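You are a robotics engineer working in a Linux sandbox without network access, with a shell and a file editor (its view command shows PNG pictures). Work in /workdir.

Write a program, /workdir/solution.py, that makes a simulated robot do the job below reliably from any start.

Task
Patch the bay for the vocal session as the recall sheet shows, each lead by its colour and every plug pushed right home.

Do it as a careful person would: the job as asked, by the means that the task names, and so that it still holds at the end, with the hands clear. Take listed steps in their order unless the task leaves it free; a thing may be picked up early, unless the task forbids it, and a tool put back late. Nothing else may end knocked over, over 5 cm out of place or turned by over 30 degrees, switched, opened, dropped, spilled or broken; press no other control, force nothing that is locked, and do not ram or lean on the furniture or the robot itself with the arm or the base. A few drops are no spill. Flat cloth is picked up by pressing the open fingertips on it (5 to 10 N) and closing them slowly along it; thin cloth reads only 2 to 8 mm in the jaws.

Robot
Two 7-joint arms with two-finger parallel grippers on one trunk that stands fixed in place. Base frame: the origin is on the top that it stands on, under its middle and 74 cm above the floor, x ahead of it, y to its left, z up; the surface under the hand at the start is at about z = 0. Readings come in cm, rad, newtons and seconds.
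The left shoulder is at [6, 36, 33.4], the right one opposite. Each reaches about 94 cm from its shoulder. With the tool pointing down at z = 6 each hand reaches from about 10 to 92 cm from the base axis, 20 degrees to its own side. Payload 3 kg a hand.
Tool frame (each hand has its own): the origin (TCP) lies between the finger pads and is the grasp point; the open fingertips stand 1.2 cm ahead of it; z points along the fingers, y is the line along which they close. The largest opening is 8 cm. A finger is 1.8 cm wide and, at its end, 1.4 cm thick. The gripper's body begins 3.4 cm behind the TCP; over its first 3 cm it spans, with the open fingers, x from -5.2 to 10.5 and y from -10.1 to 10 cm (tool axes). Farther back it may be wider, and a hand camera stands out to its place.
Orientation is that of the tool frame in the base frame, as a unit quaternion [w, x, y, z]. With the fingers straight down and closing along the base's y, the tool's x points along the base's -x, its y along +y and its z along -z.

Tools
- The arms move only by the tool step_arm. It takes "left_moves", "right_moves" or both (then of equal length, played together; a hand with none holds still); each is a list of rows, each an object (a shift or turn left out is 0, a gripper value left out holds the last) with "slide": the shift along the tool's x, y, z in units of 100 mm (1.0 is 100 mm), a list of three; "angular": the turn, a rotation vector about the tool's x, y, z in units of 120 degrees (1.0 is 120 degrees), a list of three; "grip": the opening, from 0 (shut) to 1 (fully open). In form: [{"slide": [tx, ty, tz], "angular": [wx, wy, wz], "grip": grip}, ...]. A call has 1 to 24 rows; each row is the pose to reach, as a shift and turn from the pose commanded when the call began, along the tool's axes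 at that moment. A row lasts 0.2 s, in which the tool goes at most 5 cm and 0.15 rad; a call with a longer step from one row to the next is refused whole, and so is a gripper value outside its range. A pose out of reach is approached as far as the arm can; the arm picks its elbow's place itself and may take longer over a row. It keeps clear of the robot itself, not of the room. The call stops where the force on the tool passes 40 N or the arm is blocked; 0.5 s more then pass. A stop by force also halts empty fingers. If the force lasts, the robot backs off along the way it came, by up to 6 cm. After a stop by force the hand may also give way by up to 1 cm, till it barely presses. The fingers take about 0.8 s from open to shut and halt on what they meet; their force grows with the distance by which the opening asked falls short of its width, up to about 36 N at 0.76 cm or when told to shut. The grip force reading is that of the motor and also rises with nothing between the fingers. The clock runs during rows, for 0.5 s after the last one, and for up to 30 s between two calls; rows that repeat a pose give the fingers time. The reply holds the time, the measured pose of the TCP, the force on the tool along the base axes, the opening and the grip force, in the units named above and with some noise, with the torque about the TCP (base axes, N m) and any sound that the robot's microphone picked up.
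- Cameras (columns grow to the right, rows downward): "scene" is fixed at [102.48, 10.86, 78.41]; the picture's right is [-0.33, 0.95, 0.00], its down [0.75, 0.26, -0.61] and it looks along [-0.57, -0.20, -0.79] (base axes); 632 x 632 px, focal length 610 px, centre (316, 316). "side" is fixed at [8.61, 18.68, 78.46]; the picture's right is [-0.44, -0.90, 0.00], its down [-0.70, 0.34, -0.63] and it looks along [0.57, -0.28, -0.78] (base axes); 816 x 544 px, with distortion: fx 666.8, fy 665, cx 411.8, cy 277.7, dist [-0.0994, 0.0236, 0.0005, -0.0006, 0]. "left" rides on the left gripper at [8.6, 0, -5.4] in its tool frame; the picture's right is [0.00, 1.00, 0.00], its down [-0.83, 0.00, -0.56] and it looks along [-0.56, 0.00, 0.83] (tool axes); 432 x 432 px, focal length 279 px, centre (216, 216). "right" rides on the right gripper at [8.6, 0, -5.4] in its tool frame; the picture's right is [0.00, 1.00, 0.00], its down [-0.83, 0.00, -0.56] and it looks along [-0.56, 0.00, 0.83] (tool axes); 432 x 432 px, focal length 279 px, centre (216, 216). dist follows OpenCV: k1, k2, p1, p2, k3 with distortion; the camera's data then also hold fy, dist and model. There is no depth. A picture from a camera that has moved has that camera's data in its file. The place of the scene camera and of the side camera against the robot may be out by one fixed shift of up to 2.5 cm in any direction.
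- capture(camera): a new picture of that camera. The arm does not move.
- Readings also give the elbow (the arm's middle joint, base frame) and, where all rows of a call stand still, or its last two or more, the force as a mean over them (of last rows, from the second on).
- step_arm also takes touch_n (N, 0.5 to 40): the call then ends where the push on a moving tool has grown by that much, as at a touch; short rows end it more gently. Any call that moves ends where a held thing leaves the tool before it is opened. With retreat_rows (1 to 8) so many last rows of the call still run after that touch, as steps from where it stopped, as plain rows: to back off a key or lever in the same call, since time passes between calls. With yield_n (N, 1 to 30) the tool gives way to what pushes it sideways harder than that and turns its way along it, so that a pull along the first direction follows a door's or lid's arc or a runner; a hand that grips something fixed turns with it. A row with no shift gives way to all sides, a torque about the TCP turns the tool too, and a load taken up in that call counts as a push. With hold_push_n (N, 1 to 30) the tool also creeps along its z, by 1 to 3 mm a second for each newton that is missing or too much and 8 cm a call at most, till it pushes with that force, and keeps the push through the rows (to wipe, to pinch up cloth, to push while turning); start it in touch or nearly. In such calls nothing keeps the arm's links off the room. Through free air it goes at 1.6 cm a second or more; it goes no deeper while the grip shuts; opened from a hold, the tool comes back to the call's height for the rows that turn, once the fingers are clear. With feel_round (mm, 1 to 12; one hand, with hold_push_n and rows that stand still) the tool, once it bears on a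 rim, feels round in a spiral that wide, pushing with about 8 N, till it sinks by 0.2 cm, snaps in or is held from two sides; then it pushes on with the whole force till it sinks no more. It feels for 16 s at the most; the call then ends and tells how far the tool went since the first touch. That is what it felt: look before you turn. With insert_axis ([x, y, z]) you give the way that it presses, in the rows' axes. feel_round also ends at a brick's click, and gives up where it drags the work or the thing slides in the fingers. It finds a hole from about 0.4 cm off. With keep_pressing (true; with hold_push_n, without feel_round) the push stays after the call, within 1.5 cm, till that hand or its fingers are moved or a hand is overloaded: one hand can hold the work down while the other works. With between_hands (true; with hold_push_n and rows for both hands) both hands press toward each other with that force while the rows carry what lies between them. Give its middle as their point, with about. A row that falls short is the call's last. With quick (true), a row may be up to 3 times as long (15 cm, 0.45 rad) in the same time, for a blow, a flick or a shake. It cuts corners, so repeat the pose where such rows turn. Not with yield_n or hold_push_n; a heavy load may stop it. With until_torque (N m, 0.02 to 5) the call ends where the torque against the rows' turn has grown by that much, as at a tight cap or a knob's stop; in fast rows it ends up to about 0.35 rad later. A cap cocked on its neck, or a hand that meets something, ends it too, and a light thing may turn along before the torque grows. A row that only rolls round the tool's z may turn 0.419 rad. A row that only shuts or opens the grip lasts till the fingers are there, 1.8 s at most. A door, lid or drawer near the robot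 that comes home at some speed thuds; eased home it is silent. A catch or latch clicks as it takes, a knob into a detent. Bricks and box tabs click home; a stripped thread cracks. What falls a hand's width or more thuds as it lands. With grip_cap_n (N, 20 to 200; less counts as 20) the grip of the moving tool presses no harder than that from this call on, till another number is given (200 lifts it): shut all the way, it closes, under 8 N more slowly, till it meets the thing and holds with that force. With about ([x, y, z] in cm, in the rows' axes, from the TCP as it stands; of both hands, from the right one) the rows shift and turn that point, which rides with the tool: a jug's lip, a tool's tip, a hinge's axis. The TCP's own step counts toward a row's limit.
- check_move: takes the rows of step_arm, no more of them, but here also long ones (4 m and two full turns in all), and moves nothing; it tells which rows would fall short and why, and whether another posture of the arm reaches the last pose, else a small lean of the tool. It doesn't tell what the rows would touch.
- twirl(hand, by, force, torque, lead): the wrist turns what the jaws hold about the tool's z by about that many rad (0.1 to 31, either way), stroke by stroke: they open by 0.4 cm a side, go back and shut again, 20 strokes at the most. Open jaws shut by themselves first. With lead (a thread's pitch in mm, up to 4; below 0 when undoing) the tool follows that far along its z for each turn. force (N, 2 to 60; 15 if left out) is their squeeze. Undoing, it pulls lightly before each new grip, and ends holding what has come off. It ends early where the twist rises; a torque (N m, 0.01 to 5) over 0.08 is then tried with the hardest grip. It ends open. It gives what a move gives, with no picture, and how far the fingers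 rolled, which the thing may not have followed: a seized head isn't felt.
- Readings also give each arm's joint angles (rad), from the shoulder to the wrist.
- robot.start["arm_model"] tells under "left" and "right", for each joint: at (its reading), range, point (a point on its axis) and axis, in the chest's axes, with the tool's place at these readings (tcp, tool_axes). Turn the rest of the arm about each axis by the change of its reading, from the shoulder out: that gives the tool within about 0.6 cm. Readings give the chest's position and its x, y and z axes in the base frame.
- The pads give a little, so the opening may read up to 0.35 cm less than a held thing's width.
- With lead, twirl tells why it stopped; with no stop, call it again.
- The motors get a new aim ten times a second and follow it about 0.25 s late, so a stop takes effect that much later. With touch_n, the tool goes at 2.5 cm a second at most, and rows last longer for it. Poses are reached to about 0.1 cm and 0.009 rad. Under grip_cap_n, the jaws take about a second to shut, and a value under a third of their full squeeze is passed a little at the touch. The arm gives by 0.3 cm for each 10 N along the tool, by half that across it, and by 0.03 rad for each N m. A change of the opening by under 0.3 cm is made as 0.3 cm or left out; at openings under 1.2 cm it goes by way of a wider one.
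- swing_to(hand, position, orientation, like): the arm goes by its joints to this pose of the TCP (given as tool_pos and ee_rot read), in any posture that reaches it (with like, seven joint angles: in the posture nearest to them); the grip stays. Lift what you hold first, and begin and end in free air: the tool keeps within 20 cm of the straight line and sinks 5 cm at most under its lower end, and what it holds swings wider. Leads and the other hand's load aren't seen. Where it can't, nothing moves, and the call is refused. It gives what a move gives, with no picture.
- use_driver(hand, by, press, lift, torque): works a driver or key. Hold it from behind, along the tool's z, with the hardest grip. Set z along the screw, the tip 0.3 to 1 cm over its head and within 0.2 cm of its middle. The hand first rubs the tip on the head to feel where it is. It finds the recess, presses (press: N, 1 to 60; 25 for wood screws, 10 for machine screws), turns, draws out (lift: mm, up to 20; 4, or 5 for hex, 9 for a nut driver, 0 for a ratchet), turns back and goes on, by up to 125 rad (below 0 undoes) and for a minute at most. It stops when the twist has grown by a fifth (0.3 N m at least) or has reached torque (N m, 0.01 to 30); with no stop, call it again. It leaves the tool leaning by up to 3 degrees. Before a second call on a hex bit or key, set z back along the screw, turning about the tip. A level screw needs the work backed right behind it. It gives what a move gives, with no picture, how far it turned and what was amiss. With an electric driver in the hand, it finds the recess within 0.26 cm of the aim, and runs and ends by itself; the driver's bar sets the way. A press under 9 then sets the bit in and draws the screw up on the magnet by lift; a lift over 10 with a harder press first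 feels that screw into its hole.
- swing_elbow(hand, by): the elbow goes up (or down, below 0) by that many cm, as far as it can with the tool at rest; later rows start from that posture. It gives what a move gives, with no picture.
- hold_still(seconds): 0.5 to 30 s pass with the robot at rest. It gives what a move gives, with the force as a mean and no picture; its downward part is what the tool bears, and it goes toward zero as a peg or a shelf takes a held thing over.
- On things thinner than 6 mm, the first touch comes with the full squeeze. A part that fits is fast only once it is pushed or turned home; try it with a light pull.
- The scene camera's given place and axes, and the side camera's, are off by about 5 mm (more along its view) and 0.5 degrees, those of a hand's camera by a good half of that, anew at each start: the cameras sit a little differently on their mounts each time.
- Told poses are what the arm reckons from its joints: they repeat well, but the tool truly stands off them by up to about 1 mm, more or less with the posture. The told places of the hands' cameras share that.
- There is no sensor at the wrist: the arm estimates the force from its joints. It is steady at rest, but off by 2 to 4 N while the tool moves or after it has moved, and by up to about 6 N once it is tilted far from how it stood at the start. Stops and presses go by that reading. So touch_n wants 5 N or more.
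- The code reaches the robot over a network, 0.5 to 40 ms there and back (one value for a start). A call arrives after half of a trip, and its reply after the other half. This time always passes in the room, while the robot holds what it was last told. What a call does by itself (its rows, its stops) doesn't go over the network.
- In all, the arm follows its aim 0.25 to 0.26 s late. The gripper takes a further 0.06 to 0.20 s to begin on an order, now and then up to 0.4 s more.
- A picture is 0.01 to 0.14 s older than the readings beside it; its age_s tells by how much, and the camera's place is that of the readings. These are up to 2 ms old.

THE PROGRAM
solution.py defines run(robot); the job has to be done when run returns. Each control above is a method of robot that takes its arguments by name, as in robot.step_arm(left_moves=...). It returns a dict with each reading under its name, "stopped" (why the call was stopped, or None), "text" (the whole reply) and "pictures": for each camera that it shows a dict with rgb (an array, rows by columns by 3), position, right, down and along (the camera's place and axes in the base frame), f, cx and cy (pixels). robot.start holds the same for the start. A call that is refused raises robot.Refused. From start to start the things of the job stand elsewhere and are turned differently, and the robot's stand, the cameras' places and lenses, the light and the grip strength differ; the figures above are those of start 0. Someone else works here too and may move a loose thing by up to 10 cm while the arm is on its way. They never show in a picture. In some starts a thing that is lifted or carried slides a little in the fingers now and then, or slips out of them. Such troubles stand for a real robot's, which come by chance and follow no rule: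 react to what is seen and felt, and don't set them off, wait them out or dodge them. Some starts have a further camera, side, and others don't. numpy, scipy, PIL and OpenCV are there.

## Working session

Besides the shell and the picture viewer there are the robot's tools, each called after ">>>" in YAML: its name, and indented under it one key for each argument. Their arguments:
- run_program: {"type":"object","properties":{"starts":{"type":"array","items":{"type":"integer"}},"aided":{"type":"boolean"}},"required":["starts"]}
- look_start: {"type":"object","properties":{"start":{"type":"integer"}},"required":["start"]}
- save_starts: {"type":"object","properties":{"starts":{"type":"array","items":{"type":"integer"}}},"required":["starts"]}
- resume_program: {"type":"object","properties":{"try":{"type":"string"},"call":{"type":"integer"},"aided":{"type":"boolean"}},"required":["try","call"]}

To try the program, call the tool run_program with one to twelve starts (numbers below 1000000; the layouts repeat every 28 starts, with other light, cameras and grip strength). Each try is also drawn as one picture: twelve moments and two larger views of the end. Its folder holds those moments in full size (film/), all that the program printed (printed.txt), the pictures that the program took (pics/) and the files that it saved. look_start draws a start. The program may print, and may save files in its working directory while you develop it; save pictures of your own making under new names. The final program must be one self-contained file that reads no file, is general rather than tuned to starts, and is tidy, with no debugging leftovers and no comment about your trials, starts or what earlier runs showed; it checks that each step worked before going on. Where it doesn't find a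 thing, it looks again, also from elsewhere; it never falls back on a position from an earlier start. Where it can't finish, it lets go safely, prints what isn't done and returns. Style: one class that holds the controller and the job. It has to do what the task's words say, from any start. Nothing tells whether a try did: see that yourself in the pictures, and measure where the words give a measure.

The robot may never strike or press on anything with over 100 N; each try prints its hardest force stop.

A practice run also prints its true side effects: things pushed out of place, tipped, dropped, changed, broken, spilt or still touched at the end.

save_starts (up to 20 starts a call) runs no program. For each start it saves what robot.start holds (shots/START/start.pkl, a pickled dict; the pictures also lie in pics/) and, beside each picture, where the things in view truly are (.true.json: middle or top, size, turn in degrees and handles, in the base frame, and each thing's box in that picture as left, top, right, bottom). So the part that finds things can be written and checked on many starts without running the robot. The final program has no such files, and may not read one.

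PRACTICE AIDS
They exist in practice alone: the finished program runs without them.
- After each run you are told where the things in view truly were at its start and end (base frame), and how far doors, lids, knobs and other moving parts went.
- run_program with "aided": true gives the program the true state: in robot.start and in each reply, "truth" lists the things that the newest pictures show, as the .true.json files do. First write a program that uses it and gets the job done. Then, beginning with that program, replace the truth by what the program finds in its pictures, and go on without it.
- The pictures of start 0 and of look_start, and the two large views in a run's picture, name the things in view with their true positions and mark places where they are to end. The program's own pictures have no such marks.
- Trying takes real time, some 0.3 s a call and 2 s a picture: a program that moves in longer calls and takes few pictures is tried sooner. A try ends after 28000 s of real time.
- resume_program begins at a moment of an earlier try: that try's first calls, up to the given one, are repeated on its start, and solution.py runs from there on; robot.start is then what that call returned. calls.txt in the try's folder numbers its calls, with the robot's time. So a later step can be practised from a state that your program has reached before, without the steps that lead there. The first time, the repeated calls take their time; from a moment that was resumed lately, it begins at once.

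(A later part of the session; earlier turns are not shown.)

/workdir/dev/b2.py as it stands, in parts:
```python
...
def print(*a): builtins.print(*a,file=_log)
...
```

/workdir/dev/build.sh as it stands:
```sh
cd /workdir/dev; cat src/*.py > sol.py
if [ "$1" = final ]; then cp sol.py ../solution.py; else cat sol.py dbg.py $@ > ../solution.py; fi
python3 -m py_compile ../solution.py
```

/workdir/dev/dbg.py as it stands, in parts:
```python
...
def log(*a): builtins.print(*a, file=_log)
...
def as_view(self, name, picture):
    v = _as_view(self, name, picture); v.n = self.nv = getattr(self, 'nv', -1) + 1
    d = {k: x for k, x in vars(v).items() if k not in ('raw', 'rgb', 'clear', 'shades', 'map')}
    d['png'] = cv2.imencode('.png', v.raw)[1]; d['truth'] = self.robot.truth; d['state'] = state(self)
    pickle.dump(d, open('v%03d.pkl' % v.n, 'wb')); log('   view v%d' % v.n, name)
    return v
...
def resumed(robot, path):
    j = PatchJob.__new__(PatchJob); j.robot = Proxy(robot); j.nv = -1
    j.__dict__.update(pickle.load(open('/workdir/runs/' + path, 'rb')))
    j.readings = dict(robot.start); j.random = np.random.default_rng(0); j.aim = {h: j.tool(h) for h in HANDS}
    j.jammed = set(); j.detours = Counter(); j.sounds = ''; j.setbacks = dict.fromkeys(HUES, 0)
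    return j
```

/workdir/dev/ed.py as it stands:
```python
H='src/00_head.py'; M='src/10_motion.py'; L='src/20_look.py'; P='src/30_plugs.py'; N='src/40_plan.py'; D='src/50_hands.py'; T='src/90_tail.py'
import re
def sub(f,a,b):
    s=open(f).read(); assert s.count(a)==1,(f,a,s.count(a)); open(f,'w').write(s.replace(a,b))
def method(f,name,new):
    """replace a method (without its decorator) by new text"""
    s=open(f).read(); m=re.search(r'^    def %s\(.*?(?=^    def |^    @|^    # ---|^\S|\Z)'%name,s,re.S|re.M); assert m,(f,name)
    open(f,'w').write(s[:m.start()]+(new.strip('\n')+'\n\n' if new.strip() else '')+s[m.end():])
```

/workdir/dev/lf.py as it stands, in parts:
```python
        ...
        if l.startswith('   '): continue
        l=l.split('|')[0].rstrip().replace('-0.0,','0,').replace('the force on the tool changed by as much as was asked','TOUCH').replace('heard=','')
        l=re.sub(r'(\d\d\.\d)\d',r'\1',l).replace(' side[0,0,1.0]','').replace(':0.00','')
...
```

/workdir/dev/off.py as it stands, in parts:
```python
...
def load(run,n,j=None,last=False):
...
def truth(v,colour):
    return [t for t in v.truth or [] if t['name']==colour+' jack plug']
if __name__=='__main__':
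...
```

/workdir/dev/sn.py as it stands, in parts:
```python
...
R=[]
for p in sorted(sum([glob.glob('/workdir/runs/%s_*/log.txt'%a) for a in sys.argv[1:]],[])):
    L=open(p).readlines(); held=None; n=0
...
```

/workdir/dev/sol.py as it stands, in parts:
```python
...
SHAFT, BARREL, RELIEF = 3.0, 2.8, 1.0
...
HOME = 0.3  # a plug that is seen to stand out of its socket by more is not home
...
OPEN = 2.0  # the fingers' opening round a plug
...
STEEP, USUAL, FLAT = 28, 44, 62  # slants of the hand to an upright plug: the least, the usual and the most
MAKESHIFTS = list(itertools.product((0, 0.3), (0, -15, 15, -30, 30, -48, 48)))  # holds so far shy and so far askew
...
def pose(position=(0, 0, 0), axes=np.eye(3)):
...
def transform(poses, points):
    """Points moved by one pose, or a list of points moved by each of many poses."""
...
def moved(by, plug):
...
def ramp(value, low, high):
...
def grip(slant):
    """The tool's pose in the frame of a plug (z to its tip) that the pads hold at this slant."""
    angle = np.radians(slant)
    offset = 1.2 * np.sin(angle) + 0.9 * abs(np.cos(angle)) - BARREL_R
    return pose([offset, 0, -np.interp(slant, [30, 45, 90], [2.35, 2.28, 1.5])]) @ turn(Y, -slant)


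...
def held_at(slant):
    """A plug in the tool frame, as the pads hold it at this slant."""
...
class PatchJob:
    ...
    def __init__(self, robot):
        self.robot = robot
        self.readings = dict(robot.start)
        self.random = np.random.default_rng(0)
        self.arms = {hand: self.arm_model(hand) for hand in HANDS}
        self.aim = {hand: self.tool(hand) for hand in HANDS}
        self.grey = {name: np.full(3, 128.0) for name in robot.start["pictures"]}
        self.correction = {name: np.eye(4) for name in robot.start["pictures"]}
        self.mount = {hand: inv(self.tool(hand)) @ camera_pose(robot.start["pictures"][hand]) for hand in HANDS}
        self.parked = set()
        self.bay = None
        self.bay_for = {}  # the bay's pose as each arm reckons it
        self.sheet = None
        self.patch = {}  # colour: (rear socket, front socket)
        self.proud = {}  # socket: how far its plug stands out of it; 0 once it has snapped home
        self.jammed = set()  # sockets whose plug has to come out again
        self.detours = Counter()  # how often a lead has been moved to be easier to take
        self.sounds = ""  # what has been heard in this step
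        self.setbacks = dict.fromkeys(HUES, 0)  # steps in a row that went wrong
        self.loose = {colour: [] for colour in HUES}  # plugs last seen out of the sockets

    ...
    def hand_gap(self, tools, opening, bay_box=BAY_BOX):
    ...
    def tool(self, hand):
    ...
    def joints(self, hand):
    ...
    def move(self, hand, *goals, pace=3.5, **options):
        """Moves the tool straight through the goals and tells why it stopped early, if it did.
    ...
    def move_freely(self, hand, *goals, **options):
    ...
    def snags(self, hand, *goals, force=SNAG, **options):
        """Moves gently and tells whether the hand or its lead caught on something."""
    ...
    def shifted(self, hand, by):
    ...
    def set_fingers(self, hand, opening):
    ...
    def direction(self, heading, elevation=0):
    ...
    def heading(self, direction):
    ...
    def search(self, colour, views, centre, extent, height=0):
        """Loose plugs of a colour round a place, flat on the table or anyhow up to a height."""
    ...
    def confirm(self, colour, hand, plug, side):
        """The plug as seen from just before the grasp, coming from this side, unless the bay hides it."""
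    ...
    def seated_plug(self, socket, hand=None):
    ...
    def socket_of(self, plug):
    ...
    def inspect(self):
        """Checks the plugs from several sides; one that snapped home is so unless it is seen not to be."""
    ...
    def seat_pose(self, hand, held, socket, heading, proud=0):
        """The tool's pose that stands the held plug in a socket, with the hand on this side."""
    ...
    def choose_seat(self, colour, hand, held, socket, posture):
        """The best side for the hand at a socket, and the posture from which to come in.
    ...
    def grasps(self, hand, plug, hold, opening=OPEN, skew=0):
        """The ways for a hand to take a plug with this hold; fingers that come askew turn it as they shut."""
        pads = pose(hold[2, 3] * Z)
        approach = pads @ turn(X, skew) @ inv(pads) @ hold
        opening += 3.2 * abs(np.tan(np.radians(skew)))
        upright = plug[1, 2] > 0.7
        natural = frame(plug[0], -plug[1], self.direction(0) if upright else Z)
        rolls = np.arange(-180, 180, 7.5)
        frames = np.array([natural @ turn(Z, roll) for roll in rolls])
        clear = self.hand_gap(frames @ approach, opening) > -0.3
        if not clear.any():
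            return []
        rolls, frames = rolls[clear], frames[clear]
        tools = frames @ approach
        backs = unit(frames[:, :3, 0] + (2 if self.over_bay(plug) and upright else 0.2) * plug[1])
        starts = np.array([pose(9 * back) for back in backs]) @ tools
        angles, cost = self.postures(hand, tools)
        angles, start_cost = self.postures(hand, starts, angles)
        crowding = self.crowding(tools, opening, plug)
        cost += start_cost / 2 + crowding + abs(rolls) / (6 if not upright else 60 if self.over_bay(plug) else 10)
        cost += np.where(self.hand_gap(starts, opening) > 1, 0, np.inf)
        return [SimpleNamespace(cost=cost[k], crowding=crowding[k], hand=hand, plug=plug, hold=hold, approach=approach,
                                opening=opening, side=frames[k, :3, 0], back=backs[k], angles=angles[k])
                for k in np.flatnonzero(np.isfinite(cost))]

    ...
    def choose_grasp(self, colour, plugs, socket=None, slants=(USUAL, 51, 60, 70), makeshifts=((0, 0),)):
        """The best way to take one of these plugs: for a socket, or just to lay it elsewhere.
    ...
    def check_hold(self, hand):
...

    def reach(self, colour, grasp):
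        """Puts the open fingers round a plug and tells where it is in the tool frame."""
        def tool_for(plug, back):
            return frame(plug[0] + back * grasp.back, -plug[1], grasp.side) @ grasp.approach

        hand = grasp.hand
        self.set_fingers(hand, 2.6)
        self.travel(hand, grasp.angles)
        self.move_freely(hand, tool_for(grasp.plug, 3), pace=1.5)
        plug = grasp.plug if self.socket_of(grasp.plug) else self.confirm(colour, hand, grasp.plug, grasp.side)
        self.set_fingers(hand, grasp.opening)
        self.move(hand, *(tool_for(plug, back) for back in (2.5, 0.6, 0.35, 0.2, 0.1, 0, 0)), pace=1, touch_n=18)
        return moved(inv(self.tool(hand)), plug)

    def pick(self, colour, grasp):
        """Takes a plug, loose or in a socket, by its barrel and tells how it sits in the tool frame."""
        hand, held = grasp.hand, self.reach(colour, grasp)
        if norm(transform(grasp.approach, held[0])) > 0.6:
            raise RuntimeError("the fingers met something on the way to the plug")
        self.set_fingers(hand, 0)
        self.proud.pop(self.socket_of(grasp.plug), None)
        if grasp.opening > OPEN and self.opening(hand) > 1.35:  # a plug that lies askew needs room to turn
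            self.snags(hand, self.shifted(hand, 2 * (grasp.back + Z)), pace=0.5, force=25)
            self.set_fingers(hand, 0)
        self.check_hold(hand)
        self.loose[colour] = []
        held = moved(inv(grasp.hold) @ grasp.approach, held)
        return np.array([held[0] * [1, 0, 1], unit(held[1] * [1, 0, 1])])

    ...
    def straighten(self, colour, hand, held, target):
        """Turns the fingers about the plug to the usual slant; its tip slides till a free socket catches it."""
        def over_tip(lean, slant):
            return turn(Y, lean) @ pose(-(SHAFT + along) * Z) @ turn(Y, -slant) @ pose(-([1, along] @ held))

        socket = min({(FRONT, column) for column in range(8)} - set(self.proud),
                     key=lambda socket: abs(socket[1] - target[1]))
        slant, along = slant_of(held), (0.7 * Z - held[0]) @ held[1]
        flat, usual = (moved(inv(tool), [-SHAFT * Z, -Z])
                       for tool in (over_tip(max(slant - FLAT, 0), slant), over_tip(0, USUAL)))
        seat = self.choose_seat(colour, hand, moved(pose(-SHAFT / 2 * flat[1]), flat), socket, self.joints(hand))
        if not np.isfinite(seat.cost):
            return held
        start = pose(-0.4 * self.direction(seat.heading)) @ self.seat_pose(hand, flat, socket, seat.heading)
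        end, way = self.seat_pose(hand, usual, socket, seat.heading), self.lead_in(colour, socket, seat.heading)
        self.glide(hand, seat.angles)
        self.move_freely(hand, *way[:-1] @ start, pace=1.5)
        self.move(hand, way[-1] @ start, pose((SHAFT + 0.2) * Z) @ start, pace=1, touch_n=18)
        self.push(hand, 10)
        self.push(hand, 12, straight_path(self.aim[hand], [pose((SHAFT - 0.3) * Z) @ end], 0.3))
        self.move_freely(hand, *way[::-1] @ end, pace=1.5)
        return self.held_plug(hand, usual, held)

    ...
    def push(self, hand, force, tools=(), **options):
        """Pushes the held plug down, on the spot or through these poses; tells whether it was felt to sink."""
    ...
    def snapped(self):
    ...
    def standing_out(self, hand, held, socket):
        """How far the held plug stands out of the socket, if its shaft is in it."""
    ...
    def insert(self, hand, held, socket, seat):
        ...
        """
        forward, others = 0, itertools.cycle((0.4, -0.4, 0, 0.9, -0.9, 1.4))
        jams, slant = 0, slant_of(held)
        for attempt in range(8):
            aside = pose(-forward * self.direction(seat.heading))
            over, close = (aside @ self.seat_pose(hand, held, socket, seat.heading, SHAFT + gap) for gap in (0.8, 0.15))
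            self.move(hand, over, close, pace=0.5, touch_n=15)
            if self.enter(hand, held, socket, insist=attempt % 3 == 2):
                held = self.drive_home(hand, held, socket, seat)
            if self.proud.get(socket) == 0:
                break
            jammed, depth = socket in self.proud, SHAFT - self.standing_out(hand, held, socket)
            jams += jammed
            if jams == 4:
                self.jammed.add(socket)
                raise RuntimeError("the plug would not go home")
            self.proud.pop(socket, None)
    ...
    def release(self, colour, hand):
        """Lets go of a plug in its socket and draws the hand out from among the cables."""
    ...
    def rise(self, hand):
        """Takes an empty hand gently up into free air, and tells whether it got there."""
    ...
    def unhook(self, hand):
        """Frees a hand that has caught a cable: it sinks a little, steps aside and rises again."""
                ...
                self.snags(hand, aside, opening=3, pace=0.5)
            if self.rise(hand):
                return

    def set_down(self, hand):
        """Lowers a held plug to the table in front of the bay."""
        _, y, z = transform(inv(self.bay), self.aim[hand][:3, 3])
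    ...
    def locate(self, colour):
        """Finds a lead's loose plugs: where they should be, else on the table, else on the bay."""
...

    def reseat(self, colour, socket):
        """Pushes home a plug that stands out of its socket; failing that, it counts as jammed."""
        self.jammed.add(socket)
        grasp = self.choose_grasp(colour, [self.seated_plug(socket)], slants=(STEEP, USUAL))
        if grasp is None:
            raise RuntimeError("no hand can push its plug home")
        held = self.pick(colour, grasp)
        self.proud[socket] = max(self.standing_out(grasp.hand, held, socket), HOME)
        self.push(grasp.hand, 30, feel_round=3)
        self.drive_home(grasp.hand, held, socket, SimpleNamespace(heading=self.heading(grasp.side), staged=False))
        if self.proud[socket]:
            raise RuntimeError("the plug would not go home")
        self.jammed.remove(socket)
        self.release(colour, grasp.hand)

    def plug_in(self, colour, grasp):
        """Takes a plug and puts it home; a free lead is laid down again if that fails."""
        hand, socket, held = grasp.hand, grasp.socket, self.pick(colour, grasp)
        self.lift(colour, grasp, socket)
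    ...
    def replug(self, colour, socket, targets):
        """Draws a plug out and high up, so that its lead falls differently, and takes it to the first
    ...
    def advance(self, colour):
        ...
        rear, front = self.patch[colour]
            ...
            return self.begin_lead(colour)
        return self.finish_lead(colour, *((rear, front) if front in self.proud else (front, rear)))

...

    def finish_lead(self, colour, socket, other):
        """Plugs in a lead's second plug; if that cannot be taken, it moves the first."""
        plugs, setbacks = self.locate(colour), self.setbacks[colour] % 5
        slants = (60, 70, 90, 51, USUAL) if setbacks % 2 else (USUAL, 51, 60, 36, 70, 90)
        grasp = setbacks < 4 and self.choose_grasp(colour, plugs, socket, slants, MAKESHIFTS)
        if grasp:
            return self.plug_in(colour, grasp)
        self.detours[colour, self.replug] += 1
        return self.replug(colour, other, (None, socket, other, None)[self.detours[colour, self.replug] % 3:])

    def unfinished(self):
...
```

```bash
cd /workdir/dev; sed -n '/^< held v72/,/^> advance purple/p' ../runs/031_start144/log.txt | grep -v "view v\|seating\|look_at\|raw \|search\|choose_" | sed 's/| t[0-9]*.*//; s/stopped in row [0-9]* (.* hand): //; s/the force on the tool changed by as much as was asked/TOUCH/' | awk '!/^   #/ || NR<32' | cut -c1-140 | head -75
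```

```text
< held v72 p50(0.62,0.01,1.46) -> p49(0.43,0.03,1.37) TRUE 63.5,-21.2,7.2/27 62.7,-24.2,8.6/6
< carry S(h-15 c7 staged)
 * #403 st r (62.99,-23.16,10.53) F2 w1.29 TOUCH  
 * #404 st r (63.01,-23.07,10.45) F11 w1.29   
 * #405 st r (63.07,-22.93,10.13) F9 w1.29  (0.06,0.14,-0.35) 
< enter False 
 * #406 st r (63.07,-22.93,10.13) F9 w1.29   
   #407 st r (63.02,-23.19,11.56) F2 w1.29   
< held v73 p49(0.43,0.03,1.37) -> p31(0.69,0.01,2.57) TRUE 63.3,-19.9,9.0/44 62.8,-24.6,9.7/17
   #410 st r (63.04,-23.15,10.96) F2 w1.29   
 * #411 st r (63.03,-23.15,9.42) F10 w1.29   
< enter True 
   #412 st r (63.03,-23.19,9.41) F5 w1.29   
 * #413 st r (63.06,-23.01,8.63) F5 w1.29 sank (0.02,0.18,-0.30) 
   #414 st r (63.08,-23.00,8.64) F3 w2.02   
   #415 st r (63.02,-23.23,8.46) F2 w2.02   
   #416 st r (63.04,-23.16,8.51) F6 w1.34   
 * #417 st r (63.02,-22.78,7.13) F7 w1.32 sank (-0.03,0.36,-1.36) heard=snap 
   #418 st r (63.03,-22.76,7.14) F3 w2.03   
   #419 st r (63.02,-23.36,7.63) F2 w2.02   
   #420 st r (63.01,-23.31,7.91) F8 w1.29   
 * #421 st r (62.94,-23.31,8.01) F3 w1.27 sank (-0.07,-0.02,0.08) 
   #422 st r (62.95,-23.35,7.91) F3 w1.97   
   #423 st r (63.73,-19.94,17.30) F2 w1.97   
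   #424 st r (63.73,-19.99,19.96) F2 w1.97   
 * #425 sw r (50.19,-7.21,24.52) F24 w2.09 FORCE at 45 N   
!  inspect failed: stopped (right hand): the force on the tool passed its limit at 45 N (the readings are from after the stop); t
> recover  #425 v74
 * #426 st r (50.18,-7.22,24.51) F23 w2.09   
 * #427 st r (50.85,-7.56,25.11) F19 w2.04 TOUCH  
 * #428 st r (51.62,-8.21,26.05) F18 w2.03 TOUCH  
> unhook  #428 v74
 * #431 st r (55.54,-7.46,28.25) F8 w3.02 TOUCH  
 * #434 st r (59.23,-7.06,29.20) F7 w3.02 TOUCH  
 * #436 st r (58.83,-5.02,27.36) F7 w3.02 TOUCH  
 * #437 st r (59.34,-5.54,28.43) F9 w3.04 TOUCH  
 * #440 st r (60.97,-8.46,30.54) F5 w3.01 TOUCH  
 * #443 st r (58.72,-9.36,30.86) F7 w3.01 TOUCH  
 * #446 st r (62.19,-8.95,31.02) F7 w3.01 TOUCH  
> advance red #446 v74
 * #454 sw r (62.00,-13.32,20.09) F5 w7.98  heard=thud 
< find ([[62.81,-23.75,8.11],[-0.01,-0.07,-1.0]]) TRUE 75.9,-23.4,0.7/86 62.9,-23.9,5.6/1
> replug red #456 v77
< reach G(l s44 c2/0 at[62.8,-23.9,5.2] side[0.0,1.0,0.0]) (1, 0)
 * #465 st l (62.83,-23.08,11.51) F2 w1.26  heard=pop 
< held v77 p44(1.02,-0.00,2.30) -> p45(1.13,-0.00,2.39) TRUE 67.6,-16.5,0.7/90 62.9,-11.9,16.4/2
< held v78 p45(1.13,-0.00,2.39) -> p45(1.13,-0.00,2.38) TRUE 64.4,-18.2,0.7/90 62.9,-23.9,9.6/1
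< carry S(h0 c0)
 * #478 st l (62.88,-23.07,8.58) F12 w1.29   
< enter True 
 * #480 st l (62.79,-22.95,7.29) F2 w1.29 sank (-0.06,0.11,-1.19) heard=snap 
< inspect v85 3:0.48 A:0.00 C:0.00 TRUE off: y0.6
> advance yellow #506 v86
> reseat yellow #506 v86
< reach G(r s28 c2/0 at[56.6,-28.1,5.7] side[-0.7,-0.7,0.0]) 
 * #513 st r (56.09,-28.61,7.38) F4 w1.26 sank (-0.01,0.02,-0.63) 
 * #515 st r (56.06,-28.63,7.36) F3 w1.27 sank (-0.07,-0.09,-0.05) 
 * #519 st r (56.03,-28.60,7.58) F2 w1.29 sank (-0.03,0.00,-0.04) 
 * #523 st r (56.16,-28.50,7.65) F3 w1.29 sank (0.05,0.03,-0.04) 
!  reseat failed: the plug would not go home
> recover  #523 v86
< inspect v87 3:0.30 A:0.00 C:0.00 TRUE off: 
> advance yellow #534 v88
> replug yellow #534 v88
< reach G(r s44 c5/0 at[56.6,-28.1,5.5] side[0.7,-0.7,0.0]) (0, 2)
 * #543 st r (57.09,-28.69,11.72) F2 w1.27  heard=pop 
< held v88 p44(1.02,-0.00,2.20) -> p45(1.38,-0.02,2.53) TRUE 56.6,-23.9,5.4/0 59.5,-20.1,20.6/1
< held v89 p45(1.38,-0.02,2.53) -> p44(1.40,-0.05,2.59) TRUE 56.6,-23.9,5.4/0 54.4,-19.9,21.1/0
< held v90 p44(1.40,-0.05,2.59) -> p43(1.33,-0.04,2.57) TRUE 56.6,-23.9,5.4/0 56.7,-28.1,9.8/1
< carry S(h150 c2)
< enter True 
 * #561 st r (56.22,-28.85,8.85) F4 w1.27 sank (0.05,-0.09,-0.79) 
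 * #563 st r (56.21,-28.82,7.59) F3 w1.29 sank (0.02,-0.01,-1.27) heard=snap 
 * #567 st r (56.25,-28.68,7.63) F3 w1.29 sank (-0.07,-0.01,-0.03) 
< inspect v92 3:0.00 A:0.00 C:0.00 TRUE off: 
```

```bash
cd /workdir/dev; cat > se.py <<'EOF'
from off import *
import re
from collections import defaultdict
R=defaultdict(list)
for p in sorted(sum([glob.glob('/workdir/runs/%s_*/log.txt'%a) for a in sys.argv[1:]],[])):
    L=open(p).readlines(); ix=[i for i,l in enumerate(L) if l.startswith('< inspect')]
    if not ix or L[ix[-1]].count(':0.00')<12: continue
    a=max(i for i,l in enumerate(L) if l.startswith('> advance'))
    S=defaultdict(list)
    for l in L[a:ix[-1]]:
        m=re.match(r'   seating \((\w+),\((\d),(\d)\),v(\d+)\) -> \((.*),(.*)\)',l)
        if m and float(m[6])>.5: S[m[1],int(m[2]),int(m[3])].append(float(m[5])); v=int(m[4])
    T=pickle.load(open(p.replace('log.txt','v%03d.pkl'%v),'rb')); by=T['state']['bay'][1,3]
    for (c,r,k),h in S.items():
        z=[q['centre'][2] for q in T['truth'] if q['name']==c+' jack plug' and abs(q['centre'][1]-by-(r-.5)*4.2)<1]
        R[z[0] if z else 0].append((min(h),np.median(h),max(h),len(h),c[0]+str(r),p.split('/')[-2][1:].replace('_start','/')))
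for z in sorted(R):
    a=np.array([x[:4] for x in R[z]]); print(z,len(a))
    if len(a)>10: print(np.percentile(a,[1,10,50,90,97,100],axis=0).T); print([ (round(x[0],2),)+x[4:] for x in sorted(R[z])[-6:]])
    else: print([(round(x[0],2),round(x[2],2))+x[3:] for x in R[z]])
EOF
python3 se.py 027 028 031; ls ../runs | cut -c1-3 | uniq -c | tr '\n' ' '
```

```text
0 42
[[-0.18 -0.16 -0.08  0.28  0.36  0.68]
 [-0.18 -0.16 -0.04  0.32  0.61  0.72]
 [-0.18 -0.16  0.04  0.36  1.2   2.36]
 [ 1.    1.    1.    4.    4.    4.  ]]
[(0.24, 'w1', '28/161'), (0.28, 'w0', '27/116'), (0.32, 'w1', '27/137'), (0.36, 'w1', '27/125'), (0.36, 'w1', '27/93'), (0.68, 'w0', '31/166')]
5.4 240
[[-0.26 -0.12 -0.04  0.08  0.16  0.4 ]
 [-0.18 -0.06  0.02  0.12  0.2   0.4 ]
 [-0.1  -0.    0.16  0.32  0.4   0.96]
 [ 1.    1.    4.    4.    5.    6.  ]]
[(0.16, 'g0', '27/110'), (0.2, 'g0', '28/155'), (0.2, 'g0', '31/163'), (0.24, 'g0', '28/157'), (0.28, 'g0', '27/137'), (0.4, 'y0', '28/161')]
5.5 7
[(-0.08, 0.24, 5, 'g1', '28/141'), (0.12, 0.12, 1, 'g0', '28/147'), (0.24, 0.24, 1, 'g0', '28/149'), (0.24, 0.28, 2, 'g0', '31/153'), (0.12, 0.12, 1, 'g0', '31/166'), (0.16, 0.16, 1, 'g0', '31/171'), (0.16, 0.16, 1, 'g0', '31/175')]
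5.6 1
[(0.16, 0.28, 2, 'g0', '31/148')]
5.7 1
[(0.24, 0.48, 2, 'g0', '28/148')]
      1 003       1 004       1 005       1 006       4 008       1 009       1 010       4 011       4 012       1 013      12 014       4 015       4 016       8 017      12 018       8 019       1 020       1 021       1 022       1 023       1 024       1 025      10 026      12 027      12 028       2 029       6 030      12 031 
```

```bash
cd /workdir/dev; sed -n '/^< inspect v92/,/^> advance purple/p' ../runs/031_start144/log.txt | sed -n '/^< reach/,$p' | grep -v "view v\|seating\|look_at\|raw \|search\|choose_" | sed 's/\[.*//; s/stopped in row [0-9]* (.* hand): //; s/the force on the tool changed by as much as was asked/TOUCH/' | tail -22 | cut -c1-130; python3 - <<'EOF'
import glob,re,numpy as np
# last-push travel and duration at the snap
R=[]
for p in glob.glob('/workdir/runs/031_*/log.txt'):
    L=[l for l in open(p) if re.match(r' [ *] #',l)]
    for a,b in zip(L,L[1:]):
        if 'snap' in b and b.count('(')>1:
            P=re.findall(r'\((.*?)\)',b); R.append((eval(P[0])[2],eval(P[1])[2],eval(re.findall(r'\((.*?)\)',a)[0])[2],int(re.search(r'\| t(\d+)',b)[1])-int(re.search(r'\| t(\d+)',a)[1])))
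print(np.percentile(R,[0,5,25,50,75,95,100],axis=0).T)
EOF
```

```text
   #601 sw r (64.63,-20.30,22.72) F2 w1.29   | t1257 
< held v97 p57(1.35,0.03,1.74) -> p60(1.44,0.01,1.67) TRUE 63.9,-20.0,21.0/1 62.9,-23.9,5.4/0
   #604 st r (63.64,-29.57,21.84) F2 w1.29   | t1260 
   #605 st r (60.44,-28.34,13.81) F4 w1.29   | t1262 
   #606 st r (60.35,-28.41,11.40) F4 w1.29   | t1263 
   #607 st r (60.34,-28.42,11.40) F4 w1.29   | t1264 
< held v98 p60(1.44,0.01,1.67) -> p60(1.43,0.01,1.68) TRUE 59.6,-28.1,9.7/2 62.9,-23.9,5.4/0
< carry S(h-110 c33)
   #610 st r (60.38,-28.37,10.44) F5 w1.29   | t1267 
 * #611 st r (60.44,-28.42,9.95) F11 w1.29   | t1269 
 * #612 st r (60.46,-28.45,8.35) F5 w1.29 sank (0.05,-0.03,-1.61) | t1272 
< enter True 
   #613 st r (60.45,-28.45,8.36) F5 w1.29   | t1273 
 * #614 st r (60.49,-28.38,7.10) F5 w1.29 sank (0.03,0.06,-1.27) heard=snap | t1282 
   #615 st r (60.49,-28.38,7.09) F5 w1.99   | t1284 
 * #616 st r (61.13,-28.65,10.04) F3 w1.97 TOUCH  | t1286 
> unhook  #616 v99
   #617 st r (61.26,-28.62,8.70) F5 w1.99   | t1287 
   #618 st r (64.09,-29.62,8.63) F3 w3.00   | t1289 
   #619 st r (65.46,-30.12,14.45) F3 w3.00   | t1292 
   #620 st r (65.54,-30.17,15.28) F2 w3.00   | t1293 
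> advance purple #620 v99
[[ 6.65    7.009   7.17    7.25    7.31    7.4485  7.71  ]
 [-1.99   -1.417  -1.28   -1.205  -1.13   -1.06   -0.34  ]
 [ 7.6     8.2315  8.37    8.445   8.58    8.86    9.54  ]
 [ 3.      4.      6.      8.      9.     11.     14.    ]]
```

```bash
cd /workdir/dev; for s in 0 1 16; do awk '/^> straighten/{p=1; print last} /^< held/{last=$0} p&&/^ [ *] #/{a[n++]=$0} p&&(/^< held/||/^! /){for(i=n-3;i<n-1;i++)print a[i]; print; n=0;p=0}' ../runs/031_start$s/log.txt | sed 's/| t.*//; s/^< held//; s/^ . #[0-9]* st//' | sed 's/ p[0-9]*([^)]*) ->//; s/ [0-9.]*,-[0-9.]*,[0-7]\.[0-9]\/[0-9]*//' | paste - - - - | cut -c1-220; done
```

```text
 v16 p97(1.50,-0.02,0.64) TRUE 32.1,-8.1,11.8/90	 l (59.78,-18.50,9.39) F10 w1.24   	 l (59.80,-7.35,13.75) F2 w1.24   	 v17 p41(0.96,0.01,1.97) TRUE 60.0,-11.6,11.9/20 59.7,-7.4,16.5/6
 v23 p69(1.45,0.02,1.28) TRUE 65.4,-16.7,21.7/60	 r (53.60,-18.64,9.19) F9 w1.27   	 r (53.51,-15.70,15.92) F2 w1.27   	 v24 p44(1.04,0.01,1.86) TRUE 53.5,-14.2,15.5/4
 v30 p66(1.35,-0.03,1.50) TRUE 48.9,-8.4,11.8/91	 r (44.31,-18.31,9.16) F8 w1.27   	 r (44.26,-12.35,11.32) F2 w1.27   	 v31 p42(0.95,0.01,2.04) TRUE 44.2,-6.7,16.5/1
 v54 p41(0.95,-0.00,2.47) TRUE 49.4,-16.8,21.8/88	 l (50.44,-18.59,9.82) F11 w1.26   	 l (50.52,-17.97,9.88) F11 w1.26   	 v55 p41(0.90,-0.04,2.44) TRUE 50.5,-13.6,15.2/31
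 v62 p83(1.40,-0.00,1.32) TRUE 48.8,-14.3,21.3/35	 l (50.47,-19.81,9.74) F9 w1.26   	 l (50.44,-18.19,9.64) F10 w1.26   	 v63 p42(0.98,0.01,2.35) TRUE 50.5,-14.7,15.0/5
 v16 p68(1.71,-0.01,1.46) TRUE 34.2,1.2,1.0/76 29.9,1.0,11.8/90			 v17 p67(1.69,-0.02,1.49) TRUE 34.2,1.2,1.0/76 29.9,1.0,11.8/90
 v17 p67(1.69,-0.02,1.49) TRUE 34.2,1.2,1.0/76 29.9,1.0,11.8/90			 v18 p66(1.67,-0.02,1.51) TRUE 34.2,1.2,1.0/76 29.9,1.0,11.8/90
 v18 p66(1.67,-0.02,1.51) TRUE 34.2,1.2,1.0/76 29.9,1.0,11.8/90			 v19 p66(1.67,-0.02,1.51) TRUE 34.2,1.2,1.0/76 29.9,1.0,11.8/90
 v19 p66(1.67,-0.02,1.51) TRUE 34.2,1.2,1.0/76 29.9,1.0,11.8/90	 r (52.59,-4.99,22.77) F1 w8.01   	   #81 sw r (71.10,-9.04,22.89) F1 w8.01   	!  advance failed: the plug could not be set in as it was held
 v61 p84(1.71,-0.03,0.76) TRUE 52.3,-8.6,12.0/90			 v62 p83(1.69,-0.03,0.81) TRUE 52.3,-8.6,12.0/90
 v62 p83(1.69,-0.03,0.81) TRUE 52.3,-8.6,12.0/90			 v63 p82(1.70,-0.03,0.78) TRUE 52.3,-8.6,12.0/90
 v63 p82(1.70,-0.03,0.78) TRUE 52.3,-8.6,12.0/90			 v64 p83(1.72,-0.03,0.75) TRUE 52.3,-8.6,12.0/90
 v64 p83(1.72,-0.03,0.75) TRUE 52.3,-8.6,12.0/90	 r (49.95,-7.21,13.46) F1 w1.96   	   #337 sw r (46.94,-1.36,21.61) F2 w1.96   	!  advance failed: the plug could not be set in as it was held
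 v76 p66(1.32,0.02,1.42) TRUE 48.1,-13.3,21.7/43	 l (50.41,-18.52,9.10) F8 w1.28   	 l (50.44,-16.74,15.01) F1 w1.28   	 v77 p46(1.06,0.03,1.84) TRUE 50.4,-14.3,15.3/2
 v16 p72(1.72,-0.00,1.74) TRUE 33.0,-8.8,11.4/88			 v17 p76(1.80,-0.00,1.63) TRUE 33.0,-8.8,11.4/88
 v17 p76(1.80,-0.00,1.63) TRUE 33.0,-8.8,11.4/88			 v18 p76(1.80,-0.00,1.63) TRUE 33.0,-8.8,11.4/88
 v18 p76(1.80,-0.00,1.63) TRUE 33.0,-8.8,11.4/88			 v19 p76(1.80,-0.00,1.63) TRUE 33.0,-8.8,11.4/88
 v19 p76(1.80,-0.00,1.63) TRUE 33.0,-8.8,11.4/88	 r (48.45,-0.28,21.57) F2 w8.01   	   #80 sw r (65.84,-3.13,21.50) F2 w8.01   	!  advance failed: the plug could not be set in as it was held
 v38 p87(1.39,-0.02,0.64) TRUE 49.2,-6.3,12.0/90	 r (44.25,-18.97,8.97) F7 w1.30   	 r (44.27,-12.52,11.09) F1 w1.30   	 v39 p47(1.03,-0.02,1.39) TRUE 44.2,-6.8,16.8/6
 v45 p64(1.45,-0.01,1.63) TRUE 47.7,-13.3,21.4/43	 l (50.43,-18.27,9.23) F7 w1.30   	 l (50.44,-15.69,15.83) F3 w1.30   	 v46 p43(1.06,-0.02,2.17) TRUE 50.5,-14.4,15.1/1
```

```bash
cd /workdir/dev; cat > e.py <<'EOF'
from ed import *
sub(H,"-np.interp(slant, [30, 45, 90], [2.35, 2.28, 1.5])","-np.interp(slant, [STEEP, 36, 45, 90], [2.8, 2.32, 2.28, 1.5])")
sub(H,'''        self.sounds = ""  # what''','''        self.missed = []  # tool poses at which no plug was taken, since one last was
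        self.sounds = ""  # what''')
sub('dbg.py',"j.jammed = set();","j.jammed = set(); j.missed = [];")
sub(N,'''        cost += np.where(self.hand_gap(starts, opening) > 1, 0, np.inf)
''','''        cost += np.where(self.hand_gap(starts, opening) > 1, 0, np.inf)
        for missed in self.missed:
            cost += 20 * ramp(norm((tools - missed) * [1, 1, 1, 0.2], axis=(1, 2)), 1.1, 0.4)
''')
sub(D,'''        self.move_freely(hand, tool_for(grasp.plug, 3), pace=1.5)
        plug = grasp.plug if self.socket_of(grasp.plug) else self.confirm(colour, hand, grasp.plug, grasp.side)
        self.set_fingers(hand, grasp.opening)
        self.move(hand, *(tool_for(plug, back) for back in (2.5, 0.6, 0.35, 0.2, 0.1, 0, 0)), pace=1, touch_n=18)
        return moved(inv(self.tool(hand)), plug)
''','''        plug, start = grasp.plug, self.aim[hand]
        self.missed.append(tool_for(plug, 0))
        if not self.snags(hand, tool_for(plug, 3), force=18):
            plug = plug if self.socket_of(plug) else self.confirm(colour, hand, plug, grasp.side)
            self.set_fingers(hand, grasp.opening)
            self.snags(hand, *(tool_for(plug, back) for back in (2.5, 0.6, 0.35, 0.2, 0.1, 0, 0)), pace=1, force=18)
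        held = moved(inv(self.tool(hand)), plug)
        if norm(transform(grasp.approach, held[0])) > tolerance:
            self.snags(hand, start, force=20)
            raise RuntimeError("the fingers met something on the way to the plug")
        return held
''')
sub(D,"def reach(self, colour, grasp):","def reach(self, colour, grasp, tolerance=0.6):")
sub(D,'''        if norm(transform(grasp.approach, held[0])) > 0.6:
            raise RuntimeError("the fingers met something on the way to the plug")
        self.set_fingers(hand, 0)
''','''        self.set_fingers(hand, 0)
''')
sub(D,"        self.loose[colour] = []\n        held = moved(inv(grasp.hold)","        self.loose[colour], self.missed = [], []\n        held = moved(inv(grasp.hold)")
sub(D,"        self.reach(colour, grasp)\n        self.set_fingers(grasp.hand, 6)","        self.reach(colour, grasp, tolerance=2)\n        self.set_fingers(grasp.hand, 6)")
sub(D,'''        socket = min({(FRONT, column) for column in range(8)} - set(self.proud),
                     key=lambda socket: abs(socket[1] - target[1]))
''','')
sub(D,'''        seat = self.choose_seat(colour, hand, moved(pose(-SHAFT / 2 * flat[1]), flat), socket, self.joints(hand))
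        if not np.isfinite(seat.cost):
''','''        half_in = moved(pose(-SHAFT / 2 * flat[1]), flat)
        seats = {(FRONT, column): self.choose_seat(colour, hand, half_in, (FRONT, column), self.joints(hand))
                 for column in range(8) if (FRONT, column) not in self.proud and abs(column - target[1]) < 5}
        socket, seat = min(seats.items(), key=lambda item: item[1].cost + 3 * abs(item[0][1] - target[1]))
        if not np.isfinite(seat.cost):
''')
method(D,'drive_home','''
    def retake(self, hand, socket, heading):
        """Takes a plug that stands in a socket more steeply and higher up, clear of its neighbours."""
        self.set_fingers(hand, OPEN)
        self.snags(hand, self.seat_pose(hand, held_at(STEEP), socket, heading, self.proud[socket]), pace=0.5, force=20)
        self.set_fingers(hand, 0)
        self.check_hold(hand)
        return moved(inv(self.tool(hand)), self.seated_plug(socket, hand))

    def drive_home(self, hand, held, socket, seat):
        """Pushes a plug on till it has snapped in and is right down; tells how it sits in the fingers then.

        Only a plug that is deep in its socket bears a hard push, and only such a one is let go of.
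        """
        hard = 0
        for attempt in range(5):
            proud = self.standing_out(hand, held, socket)
            if self.snapped() or hard == 3:
                break
            if socket in self.proud or HOME < proud < (1.6 if attempt < 2 else 2):
                self.proud[socket] = proud = max(proud, HOME / 2)
            elif proud < HOME or attempt > 2:
                break
            if socket in self.proud and (seat.staged or hard):
                held = self.retake(hand, socket, seat.heading)
            else:
                self.move(hand, self.seat_pose(hand, held, socket, seat.heading, proud), pace=0.3, touch_n=15)
            hard += socket in self.proud or attempt > 0 and not seat.staged
            self.push(hand, (14, 27, 30)[min(hard, 2)], feel_round=3)
        if self.snapped():
            self.proud[socket] = 0
            if hard != 1 or seat.staged or seat.cost > 12 or not -0.3 < self.standing_out(hand, held, socket) < 0.1:
                held = self.retake(hand, socket, seat.heading)
                self.push(hand, 30, feel_round=3)
        return held
''')
sub(D,'''            if self.rise(hand):
                return

''','''            if self.rise(hand):
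                return
        self.snags(hand, self.shifted(hand, 12 * Z + 4 * self.direction(0)), force=30)

''')
method(T,'reseat','''
    def reseat(self, colour, socket):
        """Pushes down a plug that stands out of its socket; should it do so again, it counts as jammed."""
        self.jammed.add(socket)
        grasp = self.choose_grasp(colour, [self.seated_plug(socket)], slants=(STEEP, USUAL))
        if grasp is None:
            raise RuntimeError("no hand can push its plug home")
        hand, held = grasp.hand, self.pick(colour, grasp)
        self.proud[socket] = max(self.standing_out(hand, held, socket), HOME)
        self.push(hand, 30, feel_round=3)
        seat = SimpleNamespace(heading=self.heading(grasp.side), staged=False, cost=grasp.cost)
        held = self.drive_home(hand, held, socket, seat)
        if self.standing_out(hand, held, socket) < HOME:  # a plug that was only tugged at does not snap again
            self.proud[socket] = 0
        self.release(colour, hand)
        if not self.snapped():
            self.inspect()
''')
method(T,'finish_lead','''
    def finish_lead(self, colour, socket, other):
        """Plugs in a lead's second plug; if that cannot be taken, it moves the first."""
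        plugs, slants = self.locate(colour), (USUAL, 51, 60, 36, 70, 90)
        grasp = self.setbacks[colour] % 4 < 3 and self.choose_grasp(colour, plugs, socket, slants, MAKESHIFTS)
        if grasp:
            return self.plug_in(colour, grasp)
        self.detours[colour, self.replug] += 1
        return self.replug(colour, other, (None, socket, other, None)[self.detours[colour, self.replug] % 3:])
''')
EOF
python3 e.py; sh build.sh; grep -h "enter" ../runs/031_start1[4-9]*/log.txt | sort | uniq -c; grep -c "unhook" ../runs/031_start1[4-9]*/log.txt | tr '\n' ' '; grep -h "^< carry" ../runs/031_start1[4-9]*/log.txt | sort | uniq -c | awk '{printf "%s×%s%s%s ",$1,$4,$5,$6}'; grep -h END ../runs/031_start*/log.txt | sed 's/.*}//' | tr '\n' ' '
```

```text
      2 < enter False 
    114 < enter True 
../runs/031_start144/log.txt:3 ../runs/031_start148/log.txt:0 ../runs/031_start153/log.txt:0 ../runs/031_start16/log.txt:0 ../runs/031_start163/log.txt:0 ../runs/031_start166/log.txt:0 ../runs/031_start171/log.txt:0 ../runs/031_start175/log.txt:0 ../runs/031_start185/log.txt:0 ../runs/031_start189/log.txt:0 1×None 1×S(h-10c11) 1×S(h-110c3) 1×S(h-110c33) 1×S(h-120c2) 2×S(h-130c2) 1×S(h-130c7staged) 1×S(h-15c7staged) 1×S(h-20c15) 1×S(h-20c16) 2×S(h-20c18) 1×S(h-30c20staged) 1×S(h-40c27staged) 3×S(h-5c1) 5×S(h-5c2) 1×S(h-5c3) 10×S(h-80c2) 4×S(h-80c4staged) 3×S(h-90c2) 17×S(h0c0) 12×S(h0c1) 4×S(h0c2) 4×S(h0c3) 4×S(h0c4) 1×S(h0c5) 1×S(h0c6) 1×S(h150c2) 1×S(h20c23) 1×S(h20c7staged) 1×S(h20c7) 1×S(h30c2) 6×S(h30c4) 2×S(h30c5) 5×S(h30c6) 6×S(h30c7) 1×S(h40c1) 1×S(h40c2) 3×S(h5c3) 1×S(h50c3) 1×S(h60c3) 1×S(h60c5)  1103s  963s  2713s  1540s  1352s  589s  1389s  1440s  1532s  1365s  1348s  1300s 
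```

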